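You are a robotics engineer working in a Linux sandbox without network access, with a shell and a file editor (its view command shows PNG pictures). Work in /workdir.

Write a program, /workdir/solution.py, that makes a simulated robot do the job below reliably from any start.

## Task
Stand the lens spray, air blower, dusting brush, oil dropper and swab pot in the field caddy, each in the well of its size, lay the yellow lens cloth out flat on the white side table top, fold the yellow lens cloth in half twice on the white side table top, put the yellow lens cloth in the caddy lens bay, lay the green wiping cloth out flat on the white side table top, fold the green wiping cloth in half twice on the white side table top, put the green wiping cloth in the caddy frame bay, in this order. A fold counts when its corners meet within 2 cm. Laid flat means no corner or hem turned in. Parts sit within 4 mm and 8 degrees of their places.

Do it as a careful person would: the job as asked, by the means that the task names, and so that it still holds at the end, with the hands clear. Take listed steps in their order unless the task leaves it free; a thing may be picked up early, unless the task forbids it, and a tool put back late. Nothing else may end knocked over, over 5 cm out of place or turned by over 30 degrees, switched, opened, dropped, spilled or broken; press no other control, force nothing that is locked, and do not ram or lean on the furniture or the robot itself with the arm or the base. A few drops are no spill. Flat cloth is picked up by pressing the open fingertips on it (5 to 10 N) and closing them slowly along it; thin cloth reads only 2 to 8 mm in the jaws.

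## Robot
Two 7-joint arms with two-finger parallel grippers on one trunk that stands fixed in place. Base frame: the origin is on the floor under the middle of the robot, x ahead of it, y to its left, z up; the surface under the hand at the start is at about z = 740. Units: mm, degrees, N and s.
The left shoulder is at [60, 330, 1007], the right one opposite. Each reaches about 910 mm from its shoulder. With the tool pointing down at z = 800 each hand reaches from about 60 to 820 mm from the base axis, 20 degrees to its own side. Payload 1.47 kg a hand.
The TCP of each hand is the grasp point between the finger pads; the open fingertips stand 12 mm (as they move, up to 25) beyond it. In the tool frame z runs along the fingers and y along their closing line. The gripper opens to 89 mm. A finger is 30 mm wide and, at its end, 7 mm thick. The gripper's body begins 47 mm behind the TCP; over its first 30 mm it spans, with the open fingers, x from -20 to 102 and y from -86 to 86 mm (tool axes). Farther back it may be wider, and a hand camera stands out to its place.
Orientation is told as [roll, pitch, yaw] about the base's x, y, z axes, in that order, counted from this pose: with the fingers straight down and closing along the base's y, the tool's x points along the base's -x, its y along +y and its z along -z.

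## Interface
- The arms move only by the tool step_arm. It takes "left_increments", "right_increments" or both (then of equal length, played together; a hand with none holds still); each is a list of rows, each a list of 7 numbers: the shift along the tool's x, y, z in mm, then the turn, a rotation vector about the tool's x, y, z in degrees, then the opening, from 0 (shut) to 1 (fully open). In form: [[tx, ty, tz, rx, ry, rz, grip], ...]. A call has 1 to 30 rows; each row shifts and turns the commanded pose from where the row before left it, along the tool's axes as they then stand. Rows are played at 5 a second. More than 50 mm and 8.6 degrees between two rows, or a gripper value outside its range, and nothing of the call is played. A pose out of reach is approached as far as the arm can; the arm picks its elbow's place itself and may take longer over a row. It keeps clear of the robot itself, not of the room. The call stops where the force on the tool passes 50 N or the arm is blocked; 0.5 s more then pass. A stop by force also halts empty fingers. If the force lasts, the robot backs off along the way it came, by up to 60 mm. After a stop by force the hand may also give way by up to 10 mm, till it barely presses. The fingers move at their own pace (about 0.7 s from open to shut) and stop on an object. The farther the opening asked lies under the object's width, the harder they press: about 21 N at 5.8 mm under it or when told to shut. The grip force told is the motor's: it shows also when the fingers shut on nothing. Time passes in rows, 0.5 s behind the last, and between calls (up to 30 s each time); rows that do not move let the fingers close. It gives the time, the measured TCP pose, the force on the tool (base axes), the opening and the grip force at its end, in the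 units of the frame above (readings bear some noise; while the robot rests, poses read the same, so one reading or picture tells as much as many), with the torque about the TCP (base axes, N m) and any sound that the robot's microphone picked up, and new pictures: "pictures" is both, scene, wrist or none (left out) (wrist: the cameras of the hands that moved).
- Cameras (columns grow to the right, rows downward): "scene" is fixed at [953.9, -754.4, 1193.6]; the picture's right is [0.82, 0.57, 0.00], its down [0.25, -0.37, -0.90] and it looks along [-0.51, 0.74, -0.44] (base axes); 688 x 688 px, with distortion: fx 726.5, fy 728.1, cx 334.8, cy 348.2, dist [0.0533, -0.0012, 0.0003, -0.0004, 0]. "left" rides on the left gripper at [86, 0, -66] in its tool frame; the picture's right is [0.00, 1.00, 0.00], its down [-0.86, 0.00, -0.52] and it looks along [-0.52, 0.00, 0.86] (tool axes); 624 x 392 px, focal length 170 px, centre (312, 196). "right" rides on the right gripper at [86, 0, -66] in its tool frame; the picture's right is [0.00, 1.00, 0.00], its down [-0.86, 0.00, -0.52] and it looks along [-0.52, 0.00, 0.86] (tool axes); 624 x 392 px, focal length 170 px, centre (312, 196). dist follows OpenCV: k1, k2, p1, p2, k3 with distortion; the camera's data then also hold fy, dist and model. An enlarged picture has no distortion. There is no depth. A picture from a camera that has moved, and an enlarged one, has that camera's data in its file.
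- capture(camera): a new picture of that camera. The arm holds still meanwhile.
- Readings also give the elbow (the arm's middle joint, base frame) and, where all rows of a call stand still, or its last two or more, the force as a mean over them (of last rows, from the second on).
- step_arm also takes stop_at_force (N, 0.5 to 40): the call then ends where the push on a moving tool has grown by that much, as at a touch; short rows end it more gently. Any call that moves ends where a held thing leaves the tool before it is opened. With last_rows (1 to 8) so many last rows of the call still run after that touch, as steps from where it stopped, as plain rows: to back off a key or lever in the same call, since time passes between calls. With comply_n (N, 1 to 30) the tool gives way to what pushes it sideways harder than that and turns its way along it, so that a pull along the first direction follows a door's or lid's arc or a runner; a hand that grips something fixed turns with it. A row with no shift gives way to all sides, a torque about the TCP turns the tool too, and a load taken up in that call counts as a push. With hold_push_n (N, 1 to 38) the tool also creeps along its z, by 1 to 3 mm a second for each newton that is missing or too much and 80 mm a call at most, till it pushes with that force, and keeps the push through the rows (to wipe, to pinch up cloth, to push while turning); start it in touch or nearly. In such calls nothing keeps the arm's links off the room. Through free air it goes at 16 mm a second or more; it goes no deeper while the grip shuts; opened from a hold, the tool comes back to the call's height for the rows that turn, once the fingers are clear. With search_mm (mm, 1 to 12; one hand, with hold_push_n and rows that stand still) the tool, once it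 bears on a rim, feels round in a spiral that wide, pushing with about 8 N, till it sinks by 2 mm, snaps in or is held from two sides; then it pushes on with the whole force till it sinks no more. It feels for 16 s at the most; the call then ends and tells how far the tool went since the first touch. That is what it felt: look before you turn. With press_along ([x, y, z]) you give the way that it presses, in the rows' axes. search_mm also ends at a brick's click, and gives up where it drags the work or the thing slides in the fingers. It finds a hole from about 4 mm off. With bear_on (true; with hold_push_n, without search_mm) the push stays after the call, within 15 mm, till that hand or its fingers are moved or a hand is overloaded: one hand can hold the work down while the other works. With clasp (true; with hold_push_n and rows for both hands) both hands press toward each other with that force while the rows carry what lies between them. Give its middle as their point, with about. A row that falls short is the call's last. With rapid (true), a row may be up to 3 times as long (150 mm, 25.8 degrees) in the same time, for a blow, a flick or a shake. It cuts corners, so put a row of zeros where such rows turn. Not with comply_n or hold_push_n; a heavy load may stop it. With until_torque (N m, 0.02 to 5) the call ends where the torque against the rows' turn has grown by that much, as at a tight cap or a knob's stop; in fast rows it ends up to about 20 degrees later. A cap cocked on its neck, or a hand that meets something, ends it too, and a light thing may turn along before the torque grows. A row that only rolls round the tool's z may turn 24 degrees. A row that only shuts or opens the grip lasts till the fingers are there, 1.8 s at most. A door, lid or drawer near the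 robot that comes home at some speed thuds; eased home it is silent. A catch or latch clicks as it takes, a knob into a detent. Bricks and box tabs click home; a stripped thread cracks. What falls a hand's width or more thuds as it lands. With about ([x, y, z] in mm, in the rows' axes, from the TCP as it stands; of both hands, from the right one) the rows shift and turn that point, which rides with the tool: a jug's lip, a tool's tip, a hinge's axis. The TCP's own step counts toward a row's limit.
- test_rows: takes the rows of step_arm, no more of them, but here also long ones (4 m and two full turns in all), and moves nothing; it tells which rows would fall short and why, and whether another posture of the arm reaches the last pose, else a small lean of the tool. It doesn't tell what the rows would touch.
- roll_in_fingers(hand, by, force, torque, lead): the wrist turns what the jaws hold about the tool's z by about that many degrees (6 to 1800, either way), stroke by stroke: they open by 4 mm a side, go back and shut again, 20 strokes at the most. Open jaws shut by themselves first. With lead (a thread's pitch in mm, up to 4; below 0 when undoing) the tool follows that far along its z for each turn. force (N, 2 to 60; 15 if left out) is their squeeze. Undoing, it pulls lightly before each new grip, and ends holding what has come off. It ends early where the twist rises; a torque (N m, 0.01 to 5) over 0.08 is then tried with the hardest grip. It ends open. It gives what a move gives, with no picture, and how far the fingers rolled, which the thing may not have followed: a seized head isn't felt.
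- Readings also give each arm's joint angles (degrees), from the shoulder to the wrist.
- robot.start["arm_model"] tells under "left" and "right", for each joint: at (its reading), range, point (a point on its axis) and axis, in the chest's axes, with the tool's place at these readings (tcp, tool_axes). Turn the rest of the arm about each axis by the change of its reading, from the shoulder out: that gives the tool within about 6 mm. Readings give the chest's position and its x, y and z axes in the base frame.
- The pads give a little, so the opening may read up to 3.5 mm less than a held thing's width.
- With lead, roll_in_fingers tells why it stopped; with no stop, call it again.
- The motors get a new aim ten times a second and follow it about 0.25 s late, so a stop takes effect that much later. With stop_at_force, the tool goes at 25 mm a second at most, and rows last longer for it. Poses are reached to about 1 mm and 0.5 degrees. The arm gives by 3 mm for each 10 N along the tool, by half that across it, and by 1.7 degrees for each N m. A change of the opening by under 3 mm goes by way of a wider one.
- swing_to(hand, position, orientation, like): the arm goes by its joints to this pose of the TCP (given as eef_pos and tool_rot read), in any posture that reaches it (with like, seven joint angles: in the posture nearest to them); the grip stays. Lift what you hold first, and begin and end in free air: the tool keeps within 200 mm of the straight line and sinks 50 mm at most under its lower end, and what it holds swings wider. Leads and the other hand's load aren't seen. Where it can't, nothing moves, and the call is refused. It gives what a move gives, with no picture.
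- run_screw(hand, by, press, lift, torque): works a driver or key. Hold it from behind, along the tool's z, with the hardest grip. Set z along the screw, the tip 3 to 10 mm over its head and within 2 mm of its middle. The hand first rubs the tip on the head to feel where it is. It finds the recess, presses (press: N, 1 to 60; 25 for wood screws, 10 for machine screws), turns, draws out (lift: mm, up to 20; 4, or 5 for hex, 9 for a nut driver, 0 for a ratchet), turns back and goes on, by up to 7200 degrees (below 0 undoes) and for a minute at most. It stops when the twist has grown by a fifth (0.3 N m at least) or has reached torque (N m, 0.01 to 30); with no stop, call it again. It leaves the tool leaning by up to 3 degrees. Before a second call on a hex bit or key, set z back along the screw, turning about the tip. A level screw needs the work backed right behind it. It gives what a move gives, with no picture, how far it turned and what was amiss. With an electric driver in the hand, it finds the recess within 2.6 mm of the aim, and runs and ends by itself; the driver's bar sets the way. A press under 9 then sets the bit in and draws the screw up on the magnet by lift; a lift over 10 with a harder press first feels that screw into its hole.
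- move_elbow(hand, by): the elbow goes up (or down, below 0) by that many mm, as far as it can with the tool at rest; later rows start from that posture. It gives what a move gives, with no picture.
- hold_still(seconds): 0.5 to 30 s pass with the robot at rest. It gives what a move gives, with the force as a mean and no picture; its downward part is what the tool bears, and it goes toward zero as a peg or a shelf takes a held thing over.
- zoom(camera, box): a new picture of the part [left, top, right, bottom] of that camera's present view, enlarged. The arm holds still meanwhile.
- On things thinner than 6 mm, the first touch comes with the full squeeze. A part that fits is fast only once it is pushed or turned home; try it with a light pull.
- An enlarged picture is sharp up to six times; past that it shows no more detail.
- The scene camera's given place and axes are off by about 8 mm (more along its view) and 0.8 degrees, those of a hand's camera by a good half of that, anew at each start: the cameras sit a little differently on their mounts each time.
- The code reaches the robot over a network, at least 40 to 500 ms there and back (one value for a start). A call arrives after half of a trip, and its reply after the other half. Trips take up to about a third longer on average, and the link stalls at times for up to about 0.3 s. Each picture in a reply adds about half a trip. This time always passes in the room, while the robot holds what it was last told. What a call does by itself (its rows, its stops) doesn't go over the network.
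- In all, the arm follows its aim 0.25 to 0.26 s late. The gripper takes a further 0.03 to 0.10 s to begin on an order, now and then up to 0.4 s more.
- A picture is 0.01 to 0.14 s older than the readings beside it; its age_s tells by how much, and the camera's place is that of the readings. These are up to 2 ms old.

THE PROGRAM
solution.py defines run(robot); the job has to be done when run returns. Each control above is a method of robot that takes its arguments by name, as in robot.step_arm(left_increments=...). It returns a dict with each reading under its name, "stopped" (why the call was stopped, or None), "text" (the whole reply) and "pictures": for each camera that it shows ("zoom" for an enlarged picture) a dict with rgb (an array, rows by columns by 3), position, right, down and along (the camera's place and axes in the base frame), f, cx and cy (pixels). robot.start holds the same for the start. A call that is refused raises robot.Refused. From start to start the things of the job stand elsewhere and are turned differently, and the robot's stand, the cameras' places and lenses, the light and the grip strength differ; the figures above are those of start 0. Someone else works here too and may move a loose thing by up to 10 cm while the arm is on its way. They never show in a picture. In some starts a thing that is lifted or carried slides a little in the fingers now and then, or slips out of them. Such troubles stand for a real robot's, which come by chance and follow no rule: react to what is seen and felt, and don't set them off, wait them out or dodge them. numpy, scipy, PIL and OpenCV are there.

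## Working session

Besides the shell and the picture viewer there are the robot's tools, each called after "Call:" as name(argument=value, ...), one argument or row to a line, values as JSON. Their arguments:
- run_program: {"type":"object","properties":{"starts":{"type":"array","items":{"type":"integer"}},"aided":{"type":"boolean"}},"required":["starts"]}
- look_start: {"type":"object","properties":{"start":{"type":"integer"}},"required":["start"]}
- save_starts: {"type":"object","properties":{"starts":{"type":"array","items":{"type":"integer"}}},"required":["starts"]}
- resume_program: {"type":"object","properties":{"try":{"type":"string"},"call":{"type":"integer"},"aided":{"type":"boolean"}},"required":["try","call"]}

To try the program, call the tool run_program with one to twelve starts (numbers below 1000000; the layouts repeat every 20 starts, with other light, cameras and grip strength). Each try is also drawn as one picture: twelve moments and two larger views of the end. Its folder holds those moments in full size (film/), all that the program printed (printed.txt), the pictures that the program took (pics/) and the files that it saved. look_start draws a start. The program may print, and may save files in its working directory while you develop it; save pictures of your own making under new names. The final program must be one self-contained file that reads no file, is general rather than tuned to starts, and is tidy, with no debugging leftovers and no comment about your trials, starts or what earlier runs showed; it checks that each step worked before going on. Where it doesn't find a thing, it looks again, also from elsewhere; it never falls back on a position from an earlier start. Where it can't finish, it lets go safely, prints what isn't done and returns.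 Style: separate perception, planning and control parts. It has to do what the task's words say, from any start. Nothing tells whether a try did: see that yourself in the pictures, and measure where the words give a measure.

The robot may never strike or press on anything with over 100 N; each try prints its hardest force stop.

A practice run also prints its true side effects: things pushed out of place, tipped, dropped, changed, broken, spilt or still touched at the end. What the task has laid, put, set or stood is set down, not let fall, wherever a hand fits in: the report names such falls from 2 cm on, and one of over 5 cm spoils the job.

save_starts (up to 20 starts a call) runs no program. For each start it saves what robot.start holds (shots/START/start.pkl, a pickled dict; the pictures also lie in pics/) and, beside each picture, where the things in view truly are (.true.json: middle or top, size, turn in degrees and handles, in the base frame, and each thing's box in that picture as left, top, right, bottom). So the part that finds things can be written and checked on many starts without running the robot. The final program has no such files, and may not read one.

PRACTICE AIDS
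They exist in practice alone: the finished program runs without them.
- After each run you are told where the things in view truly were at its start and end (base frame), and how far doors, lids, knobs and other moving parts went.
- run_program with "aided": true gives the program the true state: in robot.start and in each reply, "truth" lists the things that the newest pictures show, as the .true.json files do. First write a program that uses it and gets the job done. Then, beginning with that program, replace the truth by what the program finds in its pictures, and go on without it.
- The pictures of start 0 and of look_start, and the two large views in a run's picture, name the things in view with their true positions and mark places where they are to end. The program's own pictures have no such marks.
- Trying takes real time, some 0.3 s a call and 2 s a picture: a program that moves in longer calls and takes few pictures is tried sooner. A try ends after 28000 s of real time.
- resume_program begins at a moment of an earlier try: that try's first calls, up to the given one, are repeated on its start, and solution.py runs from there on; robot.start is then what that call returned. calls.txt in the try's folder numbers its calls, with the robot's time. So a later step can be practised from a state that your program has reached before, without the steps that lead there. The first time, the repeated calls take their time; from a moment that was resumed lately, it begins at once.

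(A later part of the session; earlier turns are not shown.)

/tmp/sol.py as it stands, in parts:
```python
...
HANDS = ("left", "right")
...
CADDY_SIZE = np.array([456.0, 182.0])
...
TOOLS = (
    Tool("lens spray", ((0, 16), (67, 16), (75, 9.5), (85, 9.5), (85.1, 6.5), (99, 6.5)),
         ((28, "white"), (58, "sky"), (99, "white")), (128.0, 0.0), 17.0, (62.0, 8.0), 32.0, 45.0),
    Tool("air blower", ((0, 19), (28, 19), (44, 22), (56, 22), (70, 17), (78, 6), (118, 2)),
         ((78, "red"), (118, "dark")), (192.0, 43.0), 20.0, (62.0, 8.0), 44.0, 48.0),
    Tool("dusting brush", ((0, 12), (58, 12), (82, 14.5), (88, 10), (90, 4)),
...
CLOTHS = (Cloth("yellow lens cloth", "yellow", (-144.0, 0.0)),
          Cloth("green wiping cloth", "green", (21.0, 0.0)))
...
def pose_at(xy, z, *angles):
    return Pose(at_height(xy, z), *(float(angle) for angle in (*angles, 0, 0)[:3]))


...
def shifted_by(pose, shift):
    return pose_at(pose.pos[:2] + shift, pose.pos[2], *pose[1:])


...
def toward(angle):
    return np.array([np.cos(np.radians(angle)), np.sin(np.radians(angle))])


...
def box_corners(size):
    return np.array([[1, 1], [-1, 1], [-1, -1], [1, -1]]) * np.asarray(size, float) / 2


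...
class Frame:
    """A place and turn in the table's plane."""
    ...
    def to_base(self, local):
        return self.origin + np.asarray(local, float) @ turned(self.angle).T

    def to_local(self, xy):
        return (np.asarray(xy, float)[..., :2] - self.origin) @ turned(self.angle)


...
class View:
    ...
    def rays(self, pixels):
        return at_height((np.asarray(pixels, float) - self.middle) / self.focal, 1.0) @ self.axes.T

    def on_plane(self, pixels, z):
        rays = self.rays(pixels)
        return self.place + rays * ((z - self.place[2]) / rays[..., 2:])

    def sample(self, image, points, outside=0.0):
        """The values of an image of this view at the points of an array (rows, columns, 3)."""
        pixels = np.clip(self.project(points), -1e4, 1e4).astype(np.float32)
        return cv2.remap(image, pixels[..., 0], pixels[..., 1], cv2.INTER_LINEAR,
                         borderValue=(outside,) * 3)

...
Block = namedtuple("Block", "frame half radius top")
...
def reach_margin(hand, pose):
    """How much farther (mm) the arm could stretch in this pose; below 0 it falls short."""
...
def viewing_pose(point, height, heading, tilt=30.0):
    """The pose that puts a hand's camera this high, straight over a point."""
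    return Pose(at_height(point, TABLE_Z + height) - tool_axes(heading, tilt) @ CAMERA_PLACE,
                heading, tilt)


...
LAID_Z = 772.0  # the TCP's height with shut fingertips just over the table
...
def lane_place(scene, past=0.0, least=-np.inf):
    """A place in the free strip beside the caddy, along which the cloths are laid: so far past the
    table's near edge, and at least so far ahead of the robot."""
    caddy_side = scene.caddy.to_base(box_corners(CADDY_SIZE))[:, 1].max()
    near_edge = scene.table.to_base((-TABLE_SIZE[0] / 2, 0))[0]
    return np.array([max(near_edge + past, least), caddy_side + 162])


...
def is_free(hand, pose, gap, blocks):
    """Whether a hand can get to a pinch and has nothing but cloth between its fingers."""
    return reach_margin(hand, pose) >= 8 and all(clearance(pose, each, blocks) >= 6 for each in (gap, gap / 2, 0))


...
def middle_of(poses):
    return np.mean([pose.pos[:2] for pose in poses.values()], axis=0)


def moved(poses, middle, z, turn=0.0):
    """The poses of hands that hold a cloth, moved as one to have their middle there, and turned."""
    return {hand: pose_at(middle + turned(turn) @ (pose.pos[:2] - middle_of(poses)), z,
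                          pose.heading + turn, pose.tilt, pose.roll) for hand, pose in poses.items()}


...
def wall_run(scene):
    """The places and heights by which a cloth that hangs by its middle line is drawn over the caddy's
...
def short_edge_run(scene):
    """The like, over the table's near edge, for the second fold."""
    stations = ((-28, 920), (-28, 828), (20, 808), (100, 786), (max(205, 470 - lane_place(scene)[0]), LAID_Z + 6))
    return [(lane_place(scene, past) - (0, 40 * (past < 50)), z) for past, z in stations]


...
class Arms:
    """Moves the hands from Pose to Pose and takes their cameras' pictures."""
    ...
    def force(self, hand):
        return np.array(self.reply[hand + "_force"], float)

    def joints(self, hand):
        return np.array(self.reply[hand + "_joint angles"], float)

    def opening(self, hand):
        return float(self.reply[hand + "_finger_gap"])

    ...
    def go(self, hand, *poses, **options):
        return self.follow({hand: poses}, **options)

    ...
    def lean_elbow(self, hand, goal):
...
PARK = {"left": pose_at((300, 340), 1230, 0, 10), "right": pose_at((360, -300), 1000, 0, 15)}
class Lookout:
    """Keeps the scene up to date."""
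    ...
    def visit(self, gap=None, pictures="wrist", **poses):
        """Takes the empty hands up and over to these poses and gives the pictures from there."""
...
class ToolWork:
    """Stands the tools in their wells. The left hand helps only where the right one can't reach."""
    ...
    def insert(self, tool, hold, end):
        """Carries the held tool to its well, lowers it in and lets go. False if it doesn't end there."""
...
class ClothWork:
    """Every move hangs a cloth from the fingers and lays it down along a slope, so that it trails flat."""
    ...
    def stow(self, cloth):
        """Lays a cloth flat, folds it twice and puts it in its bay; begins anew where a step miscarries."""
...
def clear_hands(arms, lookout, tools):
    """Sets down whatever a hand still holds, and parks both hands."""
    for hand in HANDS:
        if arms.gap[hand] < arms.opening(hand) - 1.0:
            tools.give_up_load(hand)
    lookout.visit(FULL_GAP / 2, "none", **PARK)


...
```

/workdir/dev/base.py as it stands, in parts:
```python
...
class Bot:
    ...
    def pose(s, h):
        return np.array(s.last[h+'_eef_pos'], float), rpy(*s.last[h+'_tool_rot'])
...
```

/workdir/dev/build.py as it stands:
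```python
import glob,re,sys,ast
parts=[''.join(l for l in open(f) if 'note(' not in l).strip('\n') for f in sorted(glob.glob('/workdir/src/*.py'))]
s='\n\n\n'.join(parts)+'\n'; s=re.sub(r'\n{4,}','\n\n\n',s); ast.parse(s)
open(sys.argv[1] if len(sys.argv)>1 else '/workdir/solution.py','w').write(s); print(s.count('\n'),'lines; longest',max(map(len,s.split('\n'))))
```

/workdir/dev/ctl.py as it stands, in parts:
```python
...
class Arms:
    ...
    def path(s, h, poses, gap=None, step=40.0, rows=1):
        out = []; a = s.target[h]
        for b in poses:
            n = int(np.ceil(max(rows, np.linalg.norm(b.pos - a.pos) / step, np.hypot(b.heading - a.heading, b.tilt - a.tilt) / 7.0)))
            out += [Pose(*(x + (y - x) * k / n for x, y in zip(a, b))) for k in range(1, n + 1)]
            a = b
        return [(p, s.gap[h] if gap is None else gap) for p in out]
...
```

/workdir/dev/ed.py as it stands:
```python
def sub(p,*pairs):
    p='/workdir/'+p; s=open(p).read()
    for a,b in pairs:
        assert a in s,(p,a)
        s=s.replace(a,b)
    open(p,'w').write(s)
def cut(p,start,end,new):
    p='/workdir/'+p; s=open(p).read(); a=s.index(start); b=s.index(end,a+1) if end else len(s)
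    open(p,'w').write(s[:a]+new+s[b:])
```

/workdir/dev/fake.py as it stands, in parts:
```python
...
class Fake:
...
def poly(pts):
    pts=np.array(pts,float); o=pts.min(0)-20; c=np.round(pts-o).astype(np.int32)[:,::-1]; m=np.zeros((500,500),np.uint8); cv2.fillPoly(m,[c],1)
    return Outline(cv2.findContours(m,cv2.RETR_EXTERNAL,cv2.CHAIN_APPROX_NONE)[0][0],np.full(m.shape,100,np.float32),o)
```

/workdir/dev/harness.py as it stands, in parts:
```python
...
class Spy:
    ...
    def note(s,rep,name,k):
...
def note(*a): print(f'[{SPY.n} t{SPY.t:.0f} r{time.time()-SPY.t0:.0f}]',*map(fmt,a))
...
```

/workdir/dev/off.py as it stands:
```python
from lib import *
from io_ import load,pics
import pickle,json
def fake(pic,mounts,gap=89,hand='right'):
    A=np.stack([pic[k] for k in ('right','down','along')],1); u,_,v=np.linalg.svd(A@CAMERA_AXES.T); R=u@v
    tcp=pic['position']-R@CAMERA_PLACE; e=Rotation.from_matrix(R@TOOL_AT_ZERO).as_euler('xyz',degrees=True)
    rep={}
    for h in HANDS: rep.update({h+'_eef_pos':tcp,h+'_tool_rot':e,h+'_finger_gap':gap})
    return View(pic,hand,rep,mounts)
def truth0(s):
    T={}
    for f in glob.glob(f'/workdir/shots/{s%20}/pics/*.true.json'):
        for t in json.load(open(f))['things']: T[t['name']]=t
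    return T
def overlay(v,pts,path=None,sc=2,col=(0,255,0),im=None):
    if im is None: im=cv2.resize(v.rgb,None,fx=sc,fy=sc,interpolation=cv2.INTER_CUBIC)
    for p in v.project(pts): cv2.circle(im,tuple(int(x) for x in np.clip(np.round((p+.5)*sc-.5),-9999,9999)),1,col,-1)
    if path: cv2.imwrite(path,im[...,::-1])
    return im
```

```bash
cd /workdir && for n in 795 1307 1438 1841 2018; do sed -n "$((n-1)),$((n+1))p" /tmp/sol.py; echo ---; done; cat /tmp/t9.py; cat dev/fake.py; cat dev/ed.py; grep -n "true_state\|spreads\|def note" -r src | head -20
```

```text
        beside = TABLE_SIZE[1] / 2 + 500
        overhang = min(self.table.to_local(self.caddy.to_base(box_corners(CADDY_SIZE)))[:, 1].min() - 515, -beside)
        blocks = [block(self.table, (0, overhang), (900, 500), 0, TABLE_Z + 50),
---
    low = TABLE_Z + drop - 70
    stations = ((-35, TABLE_Z + drop + 50), (-35, low), (20, max(low - 40, 805)), (0.75 * drop, 793), (end, LAID_Z - 2))
    return [(lane_place(scene, past), z) for past, z in stations]
---
        back = 5 * unit((SHOULDER[hand] - pose.pos)[:2])
        while 0 < reach_margin(hand, shifted_by(pose, back)) - reach_margin(hand, pose) and reach_margin(hand, pose) < 8:
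            pose = shifted_by(pose, back)
---
        shifts = [np.zeros(2)] + [radius * toward(turn) for radius, count in ((1.4, 6), (2.8, 10), (4.4, 14))
                                  for turn in np.arange(count) * 360 / count * (count / 2 + 1) % 360 + radius * 20]
        for shift in shifts:
---
        poses, self.place = self.held(routes), lane_place(self.scene, 150, 460)
        keys = [moved(poses, place, z) for place, z in ((middle_of(poses), 960), (self.place, 960), (self.place, 785))]
        self.arms.follow({hand: [key[hand] for key in keys] for hand in poses}, eased=True)
---
import sys; sys.path.insert(0,'/workdir/dev')
from fake import *
import x3, harness, types
harness.SPY=types.SimpleNamespace(n=0,t0=time.time(),T={},t=0)
def nt(*a):
    if a[0].strip() in ('no room','hangs','pushed','unpatted','not reached') and len(sys.argv)>1: print(*map(harness.fmt,a))
x3.note=lib.note=nt; x3.spread=lambda c:20; x3.corners=lambda c:np.zeros((4,3)); lib.hang_state=lambda *a:0; Arms.look=lambda *a:None
for n in ([int(a) for a in sys.argv[1:]] or (0,1,4,5,8,10)):
    R=Fake(n); T=truth0(n); arms=Arms(R); lo=Lookout(arms); sc=lo.scene; tb=np.array(T['white side table top']['top'][:2]); sc.table=Frame(tb,0); sc.caddy=Frame(tb+(-22,-275),0); sc.seated=set(TOOLS)
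    side={h:np.sign(arms.pose[h].heading) for h in HANDS}
    arms.go("left", pose_at((500,280), 1020, 150*side['left'])); arms.lean_elbow("left",42); R.maxy=0; lo.visit(left=pose_at((460,270),980,0),right=pose_at((440,-110),980,0))
    near=lane_place(sc); w=ClothWork(arms,lo); t0=time.time()
    for c,h in zip(CLOTHS,((-143,215),(5,224))):
        nr=lane_place(sc,30,310); w.place=tb+h; q=short_edge_run(sc)[-1][0]
        seq=[poly(tb+h+np.array([[-80,20],[0,60],[70,30],[60,-50],[-20,-50]])),poly(nr+np.array([[30,170],[190,110],[275,-105],[70,-30]])),
             poly(near+np.array([[85,125],[290,125],[330,80],[330,-80],[290,-125],[85,-125]])),poly(near+(185,0)+box_corners(253)),poly(wall_run(sc)[-1][0]-(0,45)+box_corners((253,126))),
             *[poly(q-(45,0)+box_corners(128))]*2,*[poly(sc.caddy.to_base(c.bay)+(6,0)+box_corners(128))]*3]
        def look(cloth,place):
            by=sc.caddy.to_local(place)[1]<91; hand,other=HANDS[::-1] if by else HANDS; lo.visit(None,'none',**{hand:viewing_pose(place,290 if by else 370,0,10),other:PARK[other]}); return seq.pop(0)
        lo.cloth_outline=look; lo.check_caddy=lambda h:True; print(x3.series(w,c),len(seq),end=' ')
    print(n,tb,"lean",round(R.ml),'calls',R.n,'max elbow y',round(R.maxy),"j6",round(R.j6),len(R.warn),R.warn[:1],R.warn[-1:],round(time.time()-t0))
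from off import *
import lib
lib.truth=lambda *a:0; lib.truth_tilt=lambda *a:0; lib.true_state=lambda *a:''; lib.corners=lambda *a:np.zeros((4,3)); lib.spreads=lambda *a:0; lib.hang_state=lambda *a:0; lib.true_now=lambda *a:0
class Fake:
    class Refused(Exception): pass
    def __init__(s,n):
        s.start=pickle.load(open(f'/workdir/shots/{n}/start.pkl','rb')); s.M={h:ArmModel(s.start,h) for h in HANDS}
        s.q={h:np.array(s.start[h+'_joint angles'],float) for h in HANDS}; s.p={h:read_pose(s.start,h) for h in HANDS}; s.gap={h:89. for h in HANDS}; s.n=0; s.maxy=0; s.warn=[]
    def rep(s,stopped=None):
        s.n+=1; r=dict(stopped=stopped,pictures={},text='')
        for h in HANDS:
            r.update({h+'_eef_pos':s.p[h][0].copy(),h+'_tool_rot':Rotation.from_matrix(s.p[h][1]@TOOL_AT_ZERO).as_euler('xyz',degrees=True),h+'_finger_gap':max(s.gap[h],1.5),h+'_force':[0,0,0],h+'_joint angles':s.q[h].copy(),h+'_elbow':s.M[h].links(s.q[h])[0][3]})
        return r
    def step_arm(s,left_increments=(),right_increments=(),**k):
        if left_increments and right_increments: assert len(left_increments)==len(right_increments)
        for i in range(max(len(left_increments),len(right_increments))):
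            assert i<30
            for h,rows in (('left',left_increments),('right',right_increments)):
                if rows:
                    r=np.array(rows[i]); assert length(r[:3])<=50 and length(r[3:6])<=8.6 and 0<=r[6]<=1
                    p,R=s.p[h]; s.p[h]=(p+R@r[:3],R@Rotation.from_rotvec(r[3:6],degrees=True).as_matrix()); s.gap[h]=r[6]*89
                    for f in (.3,.5,1,1): s.q[h]=s.q[h]+f*s.M[h].step_to(s.q[h],*s.p[h])[0]
                    P,_,t,_=s.M[h].links(s.q[h]); lo,hi=np.transpose(s.M[h].joints['range'])
                    if length(t-s.p[h][0])>3 or (s.q[h]<lo).any() or (s.q[h]>hi).any(): s.warn.append((s.n,h,np.round(s.p[h][0]),np.round(s.q[h])))
                    if h=='right': s.ml=min(getattr(s,'ml',99),s.M[h].lean(s.q[h])); s.j6=min(getattr(s,'j6',99),s.q[h][5])
                    if h=='left': s.maxy=max(s.maxy,P[3,1])
            if k.get('stop_at_force')==2 and length(s.p['left'][0]-s.p['right'][0])>228: return s.rep('force')
        return s.rep()
    def swing_to(s,hand,position,orientation,like):
        q=np.array(like,float)
        for _ in range(60):
            st,idle=s.M[hand].step_to(q,*s.p[hand]); q=q+.5*st+.3*idle*(idle@(np.array(like)-q))
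        for _ in range(5): q=q+s.M[hand].step_to(q,*s.p[hand])[0]
        s.q[hand]=q; return s.rep()
    def move_elbow(s,hand,by):
        M=s.M[hand]; z=M.links(s.q[hand])[0][3,2]+by; c=[M.with_lean(s.q[hand],g) for g in range(15,75,5)]
        s.q[hand]=min(c,key=lambda q:abs(M.links(q)[0][3,2]-z)); return s.rep()
def poly(pts):
    pts=np.array(pts,float); o=pts.min(0)-20; c=np.round(pts-o).astype(np.int32)[:,::-1]; m=np.zeros((500,500),np.uint8); cv2.fillPoly(m,[c],1)
    return Outline(cv2.findContours(m,cv2.RETR_EXTERNAL,cv2.CHAIN_APPROX_NONE)[0][0],np.full(m.shape,100,np.float32),o)
def sub(p,*pairs):
    p='/workdir/'+p; s=open(p).read()
    for a,b in pairs:
        assert a in s,(p,a)
        s=s.replace(a,b)
    open(p,'w').write(s)
def cut(p,start,end,new):
    p='/workdir/'+p; s=open(p).read(); a=s.index(start); b=s.index(end,a+1) if end else len(s)
    open(p,'w').write(s[:a]+new+s[b:])
src/h_cloths.py:52:        note('SEEN', cloth.colour, outline.area, outline.size, length(outline.corners() - outline.box), true_state(cloth), spreads(cloth))
```

```bash
cd /workdir && cat > /tmp/chk.py <<'E'
import ast,sys,builtins,symtable,collections,re
p=sys.argv[1]; s=open(p).read(); t=ast.parse(s)
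st=symtable.symtable(s,p,'exec')
top={x.get_name() for x in st.get_symbols() if x.is_assigned() or x.is_imported() or x.is_namespace()}
used=collections.Counter()
def walk(tb):
    for x in tb.get_symbols():
        if x.is_referenced() and (x.is_global() or tb is st):
            used[x.get_name()]+=1
            if x.get_name() not in top and not hasattr(builtins,x.get_name()): print('UNDEFINED',x.get_name(),'in',tb.get_name(),tb.get_lineno())
        if tb.get_type()=='function' and x.is_local() and not x.is_referenced() and x.get_name() not in('_','self','.0'):
            if not any(x.get_name() in [y.get_name() for y in c.get_symbols() if y.is_free()] for c in tb.get_children()):
                print('unused local',x.get_name(),'in',tb.get_name(),tb.get_lineno())
    for c in tb.get_children(): walk(c)
walk(st)
for n in sorted(top):
    if not used[n] and n!='run': print('unused global',n)
attrs=collections.Counter(n.attr for n in ast.walk(t) if isinstance(n,ast.Attribute) and isinstance(n.ctx,ast.Load))
for c in ast.walk(t):
    if isinstance(c,ast.ClassDef):
        for f in c.body:
            if isinstance(f,ast.FunctionDef) and not f.name.startswith('__') and not attrs[f.name]: print('unused method',c.name,f.name)
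for n in ast.walk(t):
    if isinstance(n,ast.Attribute) and isinstance(n.ctx,ast.Store) and not attrs[n.attr]: print('unused attr',n.attr,n.lineno)
E
python3 /tmp/chk.py /tmp/sol.py; grep -n "truth\|open(\|pickle\|trial\|earlier\|TODO\|debug" /tmp/sol.py; sed -n 1,60p /tmp/sol.py
```

```text
unused local reply in __init__ 180
unused local score in best_on_grid 374
unused local count in best_on_grid 374
unused local spacing in rectangle 388
unused local radius in find_caddy 425
unused local tool in find_caddy 425
unused local blur in score 462
unused local placed in score 462
unused local turns in score 553
unused local table in colour_spots 602
unused local ends in middle_line 696
unused local top in blocks 789
unused local across in tool_skin 923
unused local tool in plan_hold 997
unused local spare in plan_hold 997
unused local ahead in plan_hold 997
unused local reach in box_round 1110
unused local pose in sweep 1143
unused local wide in sweep 1143
unused local way in sweep 1143
unused local pose in spreading 1150
unused local anchor in spreading 1150
unused local hand in pinches_near 1171
unused local pinch in pinches_near 1171
unused local blocks in pinches_near 1171
unused local scene in plan_pair 1225
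unused local heaped in plan_pair 1225
unused local middle in moved 1260
unused local z in moved 1260
unused local turn in moved 1260
unused local poses in leant_to_fit 1282
unused local scene in edge_run 1303
unused local scene in bay_run 1379
unused local cloth in bay_run 1379
unused local opening in follow 1483
unused local gap in set_gaps 1507
unused local rows in set_gaps 1507
unused local tool in neighbours 1853
unused local place in neighbours 1853
unused local least in empty 2000
unused local gaps in gather 2037
unused local spread in release 2088
unused local middle in release 2088
unused local pose in release 2088
unused local pinches in hang_out 2120
unused local lean in lay_along 2158
unused local turn in lay_along 2158
unused local cloths in run 2225
unused global minimize
unused method View on_plane
unused method Arms force
377:    trials = start + np.stack(np.meshgrid(*steps, indexing="ij"), axis=-1).reshape(-1, len(spans))
378:    scores = np.concatenate([score(trials[i:i + 500]) for i in range(0, len(trials), 500)])
379:    return trials[scores.argmax()], float(scores.max())
462:    def score(trials, blur):
463:        turns = Rotation.from_euler("z", trials[:, 2:], degrees=True).as_matrix().transpose(0, 2, 1)
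464:        placed = points @ turns + at_height(trials, 0.0)[:, None]
469:        found, quality = best_on_grid(lambda trials: score(trials, reach / 8), found,
553:        def score(trials):
554:            turns = Rotation.from_rotvec(trials[:, 3:] @ spins).as_matrix().transpose(0, 2, 1)
555:            return np.mean([view.edge_support((points - middle) @ turns + middle + trials[:, None, :3],
905:                        key=lambda trial: abs(self.lean(trial) - goal))
1168:               key=lambda trial: min(reach_margin(hand, trial), 8))
1284:    def fit(trial):
1286:                   for hand, pose in trial.items())
1288:    trials = [leant(poses, angle) for angle in sorted(range(-39, 40, 3), key=abs)]
1289:    return next((trial for trial in trials if fit(trial) == 6), None) or max(trials, key=fit)
"""Packs the field caddy: five tools into their wells, two cloths laid flat, folded and stowed.

The file has four parts: what is known beforehand, perception, planning and control. The job
itself, which strings them together, comes last. Units are mm, degrees, N and s, in the base frame.
"""
import contextlib
import functools
import itertools
import re
from collections import namedtuple

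import cv2
import numpy as np
from scipy import ndimage
from scipy.optimize import least_squares, minimize
from scipy.spatial.transform import Rotation

# ======================================================================================
# Known shapes and small helpers
# ======================================================================================

HANDS = ("left", "right")
SHOULDER = {"left": np.array([60.0, 330.0, 1007.0]), "right": np.array([60.0, -330.0, 1007.0])}
FULL_GAP = 89.0
UP = np.array([0.0, 0.0, 1.0])
TOOL_AT_ZERO = np.diag([-1.0, 1.0, -1.0])

# The hand cameras, in tool axes.
CAMERA_PLACE = np.array([86.0, 0.0, -66.0])
CAMERA_AXES = np.array([[0.0, 1.0, 0.0], [-0.856, 0.0, -0.518], [-0.518, 0.0, 0.856]]).T
CAMERA_FOCAL, PICTURE_SIZE = 170.0, np.array([624.0, 392.0])

TABLE_Z = 740.0
TABLE_SIZE = np.array([570.0, 763.0])

# The caddy, in its own frame: x along it toward the wells, heights over the table.
CADDY_SIZE = np.array([456.0, 182.0])
CADDY_FLOOR, CADDY_RIM, CADDY_WALL = 4.0, 30.0, 34.0
BAY_SIZE = np.array([162.0, 176.0])

# profile: (height, radius) from the foot up; paint: (up to this height, colour);
# well: its middle in the caddy; hold: height of the TCP and how far it stays behind the axis;
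# width: between the jaws; balance: the height at which it is taken when it has fallen over.
Tool = namedtuple("Tool", "name profile paint well well_radius hold width balance")
TOOLS = (
    Tool("lens spray", ((0, 16), (67, 16), (75, 9.5), (85, 9.5), (85.1, 6.5), (99, 6.5)),
         ((28, "white"), (58, "sky"), (99, "white")), (128.0, 0.0), 17.0, (62.0, 8.0), 32.0, 45.0),
    Tool("air blower", ((0, 19), (28, 19), (44, 22), (56, 22), (70, 17), (78, 6), (118, 2)),
         ((78, "red"), (118, "dark")), (192.0, 43.0), 20.0, (62.0, 8.0), 44.0, 48.0),
    Tool("dusting brush", ((0, 12), (58, 12), (82, 14.5), (88, 10), (90, 4)),
         ((46, "tan"), (58, "white"), (90, "dark")), (128.0, 60.0), 13.0, (59.0, 14.0), 24.0, 40.0),
    Tool("oil dropper", ((0, 8), (42, 8), (45, 5), (54, 5), (54.1, 2.5), (64, 1.6)),
         ((45, "orange"), (64, "dark")), (128.0, -60.0), 9.0, (58.0, 3.0), 16.0, 34.0),
    Tool("swab pot", ((0, 24), (68, 24), (68.1, 25), (80, 25)),
         ((68, "blue"), (80, "white")), (192.0, -43.0), 25.0, (75.0, 5.0), 50.0, 45.0),
)

# bay: its middle in the caddy.
Cloth = namedtuple("Cloth", "name colour bay")
CLOTHS = (Cloth("yellow lens cloth", "yellow", (-144.0, 0.0)),
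```

```bash
cd /workdir && cp -r src /tmp/src_085 && grep -n "minimize\|on_plane\|def force\|\.force" -r src; grep -n -A8 "def on_plane" src/b_view.py; grep -n -B2 -A4 "def force" src/f_arms.py; sed -n 1300,1310p /tmp/sol.py; sed -n 1432,1442p /tmp/sol.py; sed -n 1834,1852p /tmp/sol.py; sed -n 789,800p /tmp/sol.py; sed -n 176,190p /tmp/sol.py
```

```text
src/a_common.py:15:from scipy.optimize import least_squares, minimize
src/g_tools.py:221:            note('  closed', arms.opening(hand), arms.force(hand), arms.position(hand) - pose.pos)
src/b_view.py:41:    def on_plane(self, pixels, z):
src/f_arms.py:50:    def force(self, hand):
41:    def on_plane(self, pixels, z):
42-        rays = self.rays(pixels)
43-        return self.place + rays * ((z - self.place[2]) / rays[..., 2:])
44-
45-    def sample(self, image, points, outside=0.0):
46-        """The values of an image of this view at the points of an array (rows, columns, 3)."""
47-        pixels = np.clip(self.project(points), -1e4, 1e4).astype(np.float32)
48-        return cv2.remap(image, pixels[..., 0], pixels[..., 1], cv2.INTER_LINEAR,
49-                         borderValue=(outside,) * 3)
48-        return pose
49-
50:    def force(self, hand):
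51-        return np.array(self.reply[hand + "_force"], float)
52-
53-    def joints(self, hand):
54-        return np.array(self.reply[hand + "_joint angles"], float)
    return result


def edge_run(scene, drop, end):
    """The places and heights by which a cloth that hangs `drop` under the TCP is let down beside the
    table and drawn up over its edge, to `end` past that. The edge combs its corners out behind it."""
    low = TABLE_Z + drop - 70
    stations = ((-35, TABLE_Z + drop + 50), (-35, low), (20, max(low - 40, 805)), (0.75 * drop, 793), (end, LAID_Z - 2))
    return [(lane_place(scene, past), z) for past, z in stations]


        return np.array(self.reply[hand + "_eef_pos"], float)

    def lifted(self, hand, z):
        """The hand's present pose, raised to this height if it is lower; a long arm draws back for it."""
        pose = raised(self.pose[hand], max(self.pose[hand].pos[2], z))
        back = 5 * unit((SHOULDER[hand] - pose.pos)[:2])
        while 0 < reach_margin(hand, shifted_by(pose, back)) - reach_margin(hand, pose) and reach_margin(hand, pose) < 8:
            pose = shifted_by(pose, back)
        return pose

    def force(self, hand):
            scene.seated.add(tool)
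        return tool in scene.seated

    def feel_into_well(self, end):
        """Lowers the held tool till it stands on the well's floor, trying round about if it meets the rim."""
        arms, hand, pose = self.arms, end.hand, end.pose
        shifts = [np.zeros(2)] + [radius * toward(turn) for radius, count in ((1.4, 6), (2.8, 10), (4.4, 14))
                                  for turn in np.arange(count) * 360 / count * (count / 2 + 1) % 360 + radius * 20]
        for shift in shifts:
            aim = pose_at(pose.pos[:2] + shift, pose.pos[2] - 3, pose.heading, pose.tilt)
            over = raised(aim, max(arms.position(hand)[2] + 3, pose.pos[2] + CADDY_RIM))
            arms.go(hand, over, raised(over, over.pos[2] - 2), aim, step=5, stop_at_force=4)
            high = arms.position(hand)[2] - pose.pos[2]
            if not self.holds(end):
                return False
            if high < 17:
                return True
        return False

    def blocks(self, *without):
        """All that a hand has to keep clear of. Beyond the table's sides are a bench and a wall."""
        def block(frame, middle, half, radius, top):
            return Block(Frame(frame.to_base(middle), frame.angle), np.array(half), radius, top)

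        beside = TABLE_SIZE[1] / 2 + 500
        overhang = min(self.table.to_local(self.caddy.to_base(box_corners(CADDY_SIZE)))[:, 1].min() - 515, -beside)
        blocks = [block(self.table, (0, overhang), (900, 500), 0, TABLE_Z + 50),
                  block(self.table, (0, -beside - 50), (900, 500), 0, TABLE_Z + 90),
                  block(self.table, (0, beside - 12), (900, 500), 0, TABLE_Z + 2000)]
        half, top = CADDY_SIZE / 2 - 1.5, TABLE_Z + CADDY_WALL
        blocks += [block(self.caddy, (0, y), (half[0], 0), 1.5, top) for y in (-half[1], half[1])]

class View:
    """A hand camera's picture. `mounts` maps each hand to its camera's error in place and turn."""

    def __init__(self, picture, hand, reply, mounts):
        self.rgb = np.ascontiguousarray(picture["rgb"])
        self.hand, self.mounts = hand, mounts
        self.focal = float(picture["f"])
        self.middle = np.array([picture["cx"], picture["cy"]], float) - 0.5
        u, _, v = np.linalg.svd(np.stack([picture[k] for k in ("right", "down", "along")], 1))
        self.told_axes, self.told_place = u @ v, np.array(picture["position"], float)
        self.grippers = [(*read_pose(reply, h), reply[h + "_finger_gap"]) for h in HANDS]
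        self._paints = self._free = None
        self._contrasts = {}
```

```bash
cd /workdir && cat > /tmp/e86.py <<'E'
import sys; sys.path.insert(0,'/workdir/dev')
from ed import *
sub('src/a_common.py',("import least_squares, minimize","import least_squares"))
cut('src/b_view.py',"    def on_plane(","    def sample(","")
cut('src/f_arms.py',"    def force(self","    def joints(","")
sub('src/g_tools.py',("arms.opening(hand), arms.force(hand), ","arms.opening(hand), "),
("""        shifts = [np.zeros(2)] + [radius * toward(turn) for radius, count in ((1.4, 6), (2.8, 10), (4.4, 14))
                                  for turn in np.arange(count) * 360 / count * (count / 2 + 1) % 360 + radius * 20]
        for shift in shifts:
""","""        around = [radius * toward(turn) for radius, count in ((1.4, 6), (2.8, 10), (4.4, 14))
                  for turn in np.arange(count) * 360 / count * (count / 2 + 1) % 360 + radius * 20]
        for shift in (np.zeros(2), *around):
"""))
sub('src/e_plan2.py',("(max(low - 40, 805)), (0.75","(max(low - 40, 805)), (0.75")) if 0 else None
sub('src/e_plan2.py',("(20, max(low - 40, 805)), (0.75 * drop, 793), (end, LAID_Z - 2))","(20, max(low - 40, 805)),\n                (0.75 * drop, 793), (end, LAID_Z - 2))"))
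sub('src/e_plan.py',("""        overhang = min(self.table.to_local(self.caddy.to_base(box_corners(CADDY_SIZE)))[:, 1].min() - 515, -beside)
""","""        caddy_corners = self.table.to_local(self.caddy.to_base(box_corners(CADDY_SIZE)))
        overhang = min(caddy_corners[:, 1].min() - 515, -beside)
"""))
sub('src/f_arms.py',("""        while 0 < reach_margin(hand, shifted_by(pose, back)) - reach_margin(hand, pose) and reach_margin(hand, pose) < 8:
""","""        while reach_margin(hand, pose) < min(8, reach_margin(hand, shifted_by(pose, back))):
"""))
sub('src/h_cloths.py',("""        keys = [moved(poses, place, z) for place, z in ((middle_of(poses), 960), (self.place, 960), (self.place, 785))]
""","""        keys = [moved(poses, place, z)
                for place, z in ((middle_of(poses), 960), (self.place, 960), (self.place, 785))]
"""))
E
python3 /tmp/e86.py && python3 dev/build.py /tmp/sol.py && python3 /tmp/chk.py /tmp/sol.py | grep -v "unused local"
cat > /tmp/t10.py <<'E'
import sys; sys.path.insert(0,'/workdir/dev')
from fake import *
import fake, types, importlib.util
spec=importlib.util.spec_from_file_location('sol','/tmp/sol.py'); S=importlib.util.module_from_spec(spec); spec.loader.exec_module(S)
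for k in dir(S):
    if not k.startswith('__'): globals()[k]=getattr(S,k); setattr(fake,k,getattr(S,k))
for n in ([int(a) for a in sys.argv[1:]] or (0,1,4)):
    R=Fake(n); T=truth0(n); arms=Arms(R); lo=Lookout(arms); sc=lo.scene; tb=np.array(T['white side table top']['top'][:2]); sc.table=Frame(tb,0); sc.caddy=Frame(tb+(-22,-275),0); sc.seated=set(TOOLS)
    side={h:np.sign(arms.pose[h].heading) for h in HANDS}
    arms.go("left", pose_at((500,280), 1020, 150*side['left'])); arms.lean_elbow("left",42); R.maxy=0; lo.visit(None,'none',left=pose_at((460,270),980,0),right=pose_at((440,-110),980,0))
    near=lane_place(sc); w=ClothWork(arms,lo); t0=time.time()
    for c,h in zip(CLOTHS,((-143,215),(5,224))):
        sc.heaps[c]=Block(Frame(tb+h,0),np.array([50,50]),10,780)
        nr=lane_place(sc,30,310); q=short_edge_run(sc)[-1][0]
        fold=lambda a,b:[poly(near+(185,0)+box_corners(253)),poly(wall_run(sc)[-1][0]-(0,45)+box_corners((253,126))),
             *[poly(q-(45,0)+box_corners(a))]*2]+([] if b is None else [poly(sc.caddy.to_base(c.bay)+(6,0)+box_corners(b))]*(1 if b>141 else 2))
        seq=[poly(tb+h+np.array([[-80,20],[0,60],[70,30],[60,-50],[-20,-50]])),poly(nr+np.array([[30,170],[190,110],[275,-105],[70,-30]])),
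             poly(near+np.array([[85,125],[290,125],[330,80],[330,-80],[290,-125],[85,-125]])),*fold(140,None),*fold(128,144),*fold(128,128)]
        def look(cloth,place):
            by=sc.caddy.to_local(place)[1]<91; hand,other=HANDS[::-1] if by else HANDS; lo.visit(None,'none',**{hand:viewing_pose(place,290 if by else 370,0,10),other:PARK[other]}); return seq.pop(0)
        lo.cloth_outline=look; lo.check_caddy=lambda h:True; w.stow(c); print(len(seq),end=' ')
    clear_hands(arms,lo,ToolWork(arms,lo))
    print(n,tb,"lean",round(R.ml),'calls',R.n,'max elbow y',round(R.maxy),"j6",round(R.j6),len(R.warn),R.warn[:1],R.warn[-1:],round(time.time()-t0))
E
python3 /tmp/t10.py 0 4 8 2>&1 | tail -40
```

```text
2237 lines; longest 114
unused method View rays
The yellow lens cloth is not neat after evening its corners: it measures [140. 140.] mm.
The yellow lens cloth is not neat after the way to its bay: it measures [144. 144.] mm.
The yellow lens cloth lies in its bay and measures [128. 128.] mm.
0 The green wiping cloth is not neat after evening its corners: it measures [140. 140.] mm.
The green wiping cloth is not neat after the way to its bay: it measures [144. 144.] mm.
The green wiping cloth lies in its bay and measures [128. 128.] mm.
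0 0 [610.  98.] lean -14 calls 397 max elbow y 264 j6 27 0 [] [] 14
The yellow lens cloth is not neat after evening its corners: it measures [140. 140.] mm.
The yellow lens cloth is not neat after the way to its bay: it measures [144. 144.] mm.
The yellow lens cloth lies in its bay and measures [128. 128.] mm.
0 The green wiping cloth is not neat after evening its corners: it measures [140. 140.] mm.
The green wiping cloth is not neat after the way to its bay: it measures [144. 144.] mm.
The green wiping cloth lies in its bay and measures [128. 128.] mm.
0 4 [560. 198.] lean -24 calls 437 max elbow y 248 j6 26 0 [] [] 17
The yellow lens cloth is not neat after evening its corners: it measures [140. 140.] mm.
The yellow lens cloth is not neat after the way to its bay: it measures [144. 144.] mm.
The yellow lens cloth lies in its bay and measures [128. 128.] mm.
0 The green wiping cloth is not neat after evening its corners: it measures [140. 140.] mm.
The green wiping cloth is not neat after the way to its bay: it measures [144. 144.] mm.
The green wiping cloth lies in its bay and measures [128. 128.] mm.
0 8 [510.  99.] lean -26 calls 419 max elbow y 284 j6 22 0 [] [] 15
```

```bash
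cd /workdir && grep -n "rays" src/*.py; grep -n -A8 "def rays" src/b_view.py; grep -n -B1 -A3 "note(" src/*.py | grep -v "note(" | head -0; python3 - <<'E'
import re,glob
# lines with note( that are the only statement of a block or multi-line
for f in sorted(glob.glob('/workdir/src/*.py')):
    L=open(f).read().split('\n')
    for i,l in enumerate(L):
        if 'note(' in l and not l.strip().startswith('note('): print(f,i,l)
E
sed -n 1590,1900p /tmp/sol.py
```

```text
src/b_view.py:38:    def rays(self, pixels):
src/b_view.py:160:        """How far, in pixels, the two rays of each match are from meeting."""
src/f_arms.py:126:            strays = (leans < min(low, leans[0] - 3)) | (leans > max(high, leans[0] + 3))
src/f_arms.py:127:            if not strays.any():
src/f_arms.py:132:        return max(int(strays.argmax()) - 1, 2)
38:    def rays(self, pixels):
39-        return at_height((np.asarray(pixels, float) - self.middle) / self.focal, 1.0) @ self.axes.T
40-
41-    def sample(self, image, points, outside=0.0):
42-        """The values of an image of this view at the points of an array (rows, columns, 3)."""
43-        pixels = np.clip(self.project(points), -1e4, 1e4).astype(np.float32)
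44-        return cv2.remap(image, pixels[..., 0], pixels[..., 1], cv2.INTER_LINEAR,
45-                         borderValue=(outside,) * 3)
46-
/workdir/src/f_arms.py 139         if lean < 10 or overturned: note('  lean', hand, lean, goal, model.lean(wanted), overturned)
    def free_hand(self, hand):
        """Parks the other hand, out of this one's way."""
        other = HANDS[hand == "left"]
        if not self.arms.reached(other, PARK[other]):
            self.visit(pictures="none", **{other: PARK[other]})

    def first_look(self):
        """Calibrates the hand cameras and finds the table, the caddy and the tools."""
        arms, scene = self.arms, self.scene
        views = arms.views()
        side = {hand: np.sign(arms.pose[hand].heading) for hand in HANDS}
        inward = (max(arms.position("left")[0], 500), min(arms.position("left")[1], 280))
        arms.go("left", pose_at(inward, 1020, 150 * side["left"]))
        arms.lean_elbow("left", np.mean(LEFT_LEAN))
        for left, right in ((((460, 270), 980, 90 * side["left"]), ((440, -110), 960, 95 * side["right"])),
                            (((440, 280), 1000, 0, 10), ((440, -110), 980, 0)),
                            (((500, 260), 960, -60), ((480, -150), 950, -80))):
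            views += self.visit(left=pose_at(*left), right=pose_at(*right))
        arms.mounts.update(calibrate_mounts(views))
        scene.table = find_table(views) or Frame((560, 0), 0)
        views += self.look_over(0)
        arms.mounts.update(calibrate_mounts(views))
        scene.table = find_table(views)
        if scene.table is None:
            raise Trouble("the white side table was not found")
        self.find_caddy(views)
        self.find_tools(views)
        for cloth in CLOTHS:
            middle, radius = self.find_cloth(cloth, views)
            scene.heaps[cloth] = Block(Frame(middle, 0), np.zeros(2), radius, TABLE_Z + 30)

    def look_over(self, round_number):
        """Pictures of the whole table, from other places in each round."""
        def over(x, y, z, heading, tilt):
            shift = 45.0 * toward(130.0 * round_number) * (round_number > 0)
            x, y = self.scene.table.to_base((x, y)) + shift
            return pose_at((np.clip(x, 400, 700), min(y, 280)), z, heading + 15 * (round_number % 3), tilt)

        return (self.visit(left=over(-160, 150, 980, 0, 30), right=over(-120, -260, 950, -10, 30))
                + self.visit(left=over(-30, 130, 970, 20, 20), right=over(70, -250, 950, 20, 30)))

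    def find_caddy(self, views=None):
        for round_number in range(1, 4):
            views = views or self.look_over(round_number)
            caddy = find_caddy(views)
            if caddy is not None:
                views.sort(key=lambda view: length(view.place[:2] - caddy.to_base((150, 0))))
                self.scene.caddy, quality = fit_caddy(views[:3], caddy, 8.0)
                if quality > 0.25:
                    return
            views = None
        raise Trouble("the caddy was not found")

    def check_caddy(self, hand):
        """Measures the caddy from a hand that is over its wells. False if it isn't there."""
        corners = self.scene.caddy.to_base([(60, -95), (60, 95), (230, -95), (230, 95)])
        view = self.arms.look(hand, at_height(corners, TABLE_Z + CADDY_RIM))
        caddy, quality = fit_caddy([view], self.scene.caddy, 5.0)
        if quality > 0.18:
            self.scene.caddy = caddy
        return quality > 0.18

    def find_tools(self, views=None, round_number=1, doubted=None):
        """Finds each tool anew that isn't in its well. The doubted one may well have fallen over."""
        scene = self.scene
        views = views or self.look_over(round_number)
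        for tool in TOOLS:
            if tool not in scene.seated:
                stance, like = find_standing(views, tool, scene.table)
                sure = like > (0.3 if tool == doubted else 0.13)
                scene.loose[tool] = stance if sure else self.search(tool, views)

    def search(self, tool, views):
        """Looks closely at each place that shows a tool's colour. Gives its stance, or None."""
        scene = self.scene
        fits = [fit_fallen(views, tool, spot) for spot in colour_spots(views, tool, scene.table)]
        for stance, _ in sorted(fits, key=lambda fit: -fit[1])[:3]:
            spot = stance.foot + main_band(tool)[1] * stance.axis
            stance, like = fit_fallen(self.circle_round(spot), tool, spot)
            if like > 0.15:
                if stance.axis[2] > 0.98 and length(stance.foot - scene.seat(tool).foot) < 7:
                    scene.seated.add(tool)
                return standing(stance.foot, stance.foot[2]) if stance.axis[2] > 0.99 else stance
        return None

    def find_cloth(self, cloth, views=None):
        for round_number in range(1, 4):
            found = find_cloth(views or self.look_over(round_number), cloth, self.scene.table)
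            if found is not None:
                return found
            views = None
        raise Trouble(f"the {cloth.name} was not found")

    def cloth_outline(self, cloth, place):
        """Looks at a cloth from straight above, beginning where it is believed to be."""
        arms, scene, best = self.arms, self.scene, None
        for count in range(4):
            by_caddy = scene.caddy.to_local(place)[1] < CADDY_SIZE[1] / 2
            hand, other = HANDS[::-1] if by_caddy else HANDS
            pose = viewing_pose(place, 290 if by_caddy else 370, 0, 10)
            pose.pos[1] = min(pose.pos[1], scene.table.origin[1] + TABLE_SIZE[1] / 2 - 120)
            while reach_margin(hand, pose) < 10 and pose.pos[0] > 400:
                pose.pos[0] -= 20
            if length(arms.position(hand) - arms.position(other)) < 230:
                self.visit(None, "none", **{hand: arms.lifted(hand, HOVER_Z), other: PARK[other]})
            self.visit(None, "none", **{hand: pose, other: PARK[other]})
            frame = place + box_corners((260 if by_caddy else 360) + 80 * count)
            view = arms.look(hand, at_height(frame, TABLE_Z))
            outline, whole = find_outline(view, cloth, scene.table,
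                                          at_height(place, TABLE_Z + 2 + CADDY_FLOOR * by_caddy))
            if outline is not None and whole and length(outline.middle - place) < 70:
                return outline
            best = outline or best
            place = self.find_cloth(cloth)[0] if outline is None else outline.middle
        if best is None:
            raise Trouble(f"the {cloth.name} was not found")
        return best

    def circle_round(self, spot):
        """Enlarged pictures of a spot from three sides."""
        hand = "left" if spot[1] > 0 and length((spot - SHOULDER["right"])[:2]) > 720 else "right"
        ahead, views = bearing(spot - SHOULDER[hand]), []
        self.free_hand(hand)
        for turn in (180, -70, 70):
            pose = viewing_pose(spot[:2] + 85 * toward(ahead + turn), 295, ahead)
            pose.pos[1] = min(pose.pos[1], PARK["left"].pos[1])
            while reach_margin(hand, pose) < 10 and length(pose.pos[:2]) > 500:
                pose.pos[:2] -= 20 * toward(ahead)
            self.visit(FULL_GAP, "none", **{hand: pose})
            views.append(self.arms.look(hand, spot + at_height(box_corners(180), 0)))
        return views


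class ToolWork:
    """Stands the tools in their wells. The left hand helps only where the right one can't reach."""

    def __init__(self, arms, lookout):
        self.arms, self.lookout, self.scene = arms, lookout, lookout.scene

    def stand_in_wells(self):
        scene, setbacks, tool = self.scene, 0, None
        while len(scene.seated) < len(TOOLS):
            loose = [each for each in (tool, *TOOLS) if each in TOOLS and each not in scene.seated]
            astray = [each for each in loose if scene.loose[each] is None or scene.loose[each].axis[2] < 0.99]
            tool = (astray or loose)[0]
            if scene.loose[tool] is not None:
                if tool in astray:
                    self.recover(tool)
                elif self.stand_in_well(tool):
                    continue
            setbacks += 1
            if setbacks > 25:
                raise Trouble(f"the {tool.name} could not be stood in its well")
            self.lookout.find_tools(round_number=setbacks, doubted=tool)

    def stand_in_well(self, tool):
        """False if the upright tool doesn't end in its well."""
        scene = self.scene
        plan = plan_seating(tool, scene)
        if plan is None:
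            near = self.neighbours(tool, scene.seat(tool).foot)
            if not self.shift_one_of([other for other in near if plan_seating(tool, scene, [other])]):
                self.recover(tool)
            return False
        hold = self.hover(tool, plan[0])
        return hold is not None and self.take(hold) and self.insert(tool, hold, plan[1])

    def holds(self, hold):
        return abs(self.arms.opening(hold.hand) - hold.width) < max(0.25 * hold.width, 4.5)

    def hover(self, tool, hold):
        """Measures a tool from just above it. Gives the hold set right, or None if it isn't there."""
        arms, hand, stance = self.arms, hold.hand, self.scene.stance(tool)
        self.lookout.free_hand(hand)
        arms.go(hand, arms.lifted(hand, HOVER_Z), raised(hold.pose, HOVER_Z), gap=hold.gap, rest=3)
        found, quality = fit_tool([arms.look(hand, box_round(stance, tool, 20))], tool, stance, 12.0)
        if quality < 0.27:
            return None
        self.scene.loose[tool] = found
        return hold._replace(pose=hold.pose._replace(pos=hold.pose.pos + found.foot - stance.foot))

    def take(self, hold):
        """Comes down round a tool and shuts the fingers. False, and open again, if it isn't held."""
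        arms, hand, pose = self.arms, hold.hand, hold.pose
        stopped = (arms.go(hand, raised(pose, min(pose.pos[2] + 65, HOVER_Z)), step=30)
                   or arms.go(hand, pose, step=10, stop_at_force=6))
        if not stopped and arms.reached(hand, pose):
            arms.set_gaps([hand], hold.width + 3)
            arms.set_gaps([hand], 0.0)
            if self.holds(hold):
                return True
            arms.set_gaps([hand], hold.gap)
        return False

    def carry(self, tool, hold, end):
        """Takes the held tool to just above the end pose. False if it is lost."""
        arms, scene, hand = self.arms, self.scene, hold.hand
        load = in_hand(tool_skin(tool, scene.loose[tool]), arms.pose[hand])
        scene.loose[tool] = None
        scene.seated.discard(tool)
        route = low_route(arms.pose[hand], end.pose, load, scene.blocks())
        if not arms.go(hand, *route, eased=True, rest=2) and self.holds(hold):
            return True
        self.give_up_load(hand)
        return False

    def give_up_load(self, hand):
        """Sets down on the free table whatever still hangs in the fingers."""
        arms = self.arms
        if arms.opening(hand) > 1.5:
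            spots, free = free_spots(self.scene)
            high = arms.lifted(hand, HOVER_Z + 30)
            handy = over_table(self.scene.table, spots, 90) & (length((spots - SHOULDER[hand])[:, :2]) < 680)
            spot = spots[(np.minimum(free, 100) + 60 * handy - length(spots - high.pos) / 10).argmax()]
            arms.go(hand, high, pose_at(spot, high.pos[2], high.heading, high.tilt), eased=True)
            arms.go(hand, raised(arms.pose[hand], TABLE_Z + 20), step=10, stop_at_force=3)
            arms.set_gaps([hand], 60.0, 3)
        arms.go(hand, arms.lifted(hand, HOVER_Z))

    def insert(self, tool, hold, end):
        """Carries the held tool to its well, lowers it in and lets go. False if it doesn't end there."""
        arms, scene, hand = self.arms, self.scene, hold.hand
        behind = (hold.pose.pos - arms.position(hand))[:2] @ toward(hold.pose.heading)
        if not self.carry(tool, hold, end):
            return False
        if not self.lookout.check_caddy(hand):
            self.give_up_load(hand)
            self.lookout.find_caddy()
            return False
        foot = scene.seat(tool).foot - at_height(behind * toward(end.pose.heading), 0.0)
        if not self.feel_into_well(end._replace(pose=holding_pose(tool, foot, *end.pose[1:3]))):
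            self.give_up_load(hand)
            return False
        arms.set_gaps([hand], end.gap, 2)
        arms.go(hand, arms.lifted(hand, HOVER_Z), eased=True, rest=2)
        self.lookout.check_caddy(hand)
        seat = scene.seat(tool)
        _, quality = fit_tool([arms.look(hand, box_round(seat, tool, 15))], tool, seat, 2.0)
        if quality > 0.25:
            scene.seated.add(tool)
        return tool in scene.seated

    def feel_into_well(self, end):
        """Lowers the held tool till it stands on the well's floor, trying round about if it meets the rim."""
        arms, hand, pose = self.arms, end.hand, end.pose
        around = [radius * toward(turn) for radius, count in ((1.4, 6), (2.8, 10), (4.4, 14))
                  for turn in np.arange(count) * 360 / count * (count / 2 + 1) % 360 + radius * 20]
        for shift in (np.zeros(2), *around):
            aim = pose_at(pose.pos[:2] + shift, pose.pos[2] - 3, pose.heading, pose.tilt)
            over = raised(aim, max(arms.position(hand)[2] + 3, pose.pos[2] + CADDY_RIM))
            arms.go(hand, over, raised(over, over.pos[2] - 2), aim, step=5, stop_at_force=4)
            high = arms.position(hand)[2] - pose.pos[2]
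            if not self.holds(end):
                return False
            if high < 17:
                return True
        return False

    def neighbours(self, tool, place):
        """The other tools near a place, the nearest first."""
        distances = {other: length((stance.foot - place)[:2]) for other in TOOLS if other != tool
                     for stance in [self.scene.stance(other)] if stance is not None}
        return [other for other in sorted(distances, key=distances.get) if distances[other] < 170]

    def recover(self, tool):
        """Brings a tool that has fallen, or is hard to get at, a step nearer to standing free."""
        scene = self.scene
        if self.shift_one_of([tool]):
            return
        stance = scene.stance(tool)
        near = self.neighbours(tool, stance.foot + tool.balance * stance.axis)
        if near and plan_shifting(tool, scene, near):
            if self.shift_one_of([other for other in near if plan_shifting(tool, scene, [other])] + near):
                return
        rolling = plan_rolling(tool, scene)
        if rolling is not None and stance.axis[2] < 0.99:
            self.roll(*rolling)

    def shift_one_of(self, tools):
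        """Moves the first of these tools that can be taken to the free table. False if none can."""
        for tool in tools:
            plan = plan_shifting(tool, self.scene)
            if plan is not None:
                hold, end = self.hover(tool, plan[0]), plan[1]
                if hold is not None and self.take(hold) and self.carry(tool, hold, end):
                    self.set_down(end)
                return True
        return False

    def set_down(self, end):
        arms, hand = self.arms, end.hand
        arms.go(hand, raised(end.pose, end.pose.pos[2] - 10), step=5, stop_at_force=3)
        arms.set_gaps([hand], end.gap, 3)
        pose = arms.pose[hand]
        arms.go(hand, pose._replace(pos=pose.pos - 45 * tool_axes(*pose[1:])[:, 2]), step=20)

    def roll(self, hand, pose, way):
        arms = self.arms
        self.lookout.free_hand(hand)
        arms.go(hand, arms.lifted(hand, HOVER_Z), raised(pose, HOVER_Z), gap=0.0)
        arms.go(hand, raised(pose, pose.pos[2] + 25))
        if arms.go(hand, raised(pose, pose.pos[2] - 6), step=5, stop_at_force=2):
            arms.go(hand, shifted_by(arms.pose[hand], 40 * way), step=4, hold_push_n=3)


# ======================================================================================
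# Control: laying out, folding and stowing the cloths
# ======================================================================================

LAYING_TRIES, WAD_GAP = 30, 8.0
```

```bash
cd /workdir && python3 - <<'E'
import sys; sys.path.insert(0,'/workdir/dev')
from ed import *
cut('src/b_view.py',"    def rays(","    def sample(","")
E
cp solution.py /tmp/wrapper_solution.py; python3 dev/build.py && python3 /tmp/chk.py solution.py | grep -v "unused local"; cp solution.py /tmp/sol.py; cp solution.py /tmp/solution_085.py; python3 /tmp/t10.py 1 | tail -1; python3 -c "
import importlib.util
spec=importlib.util.spec_from_file_location('sol','/workdir/solution.py'); S=importlib.util.module_from_spec(spec); spec.loader.exec_module(S); print(S.run)"
```

```text
2234 lines; longest 114
0 1 [660.  98.] lean -18 calls 388 max elbow y 254 j6 31 0 [] [] 13
<function run at 0x7f1d59887880>
```

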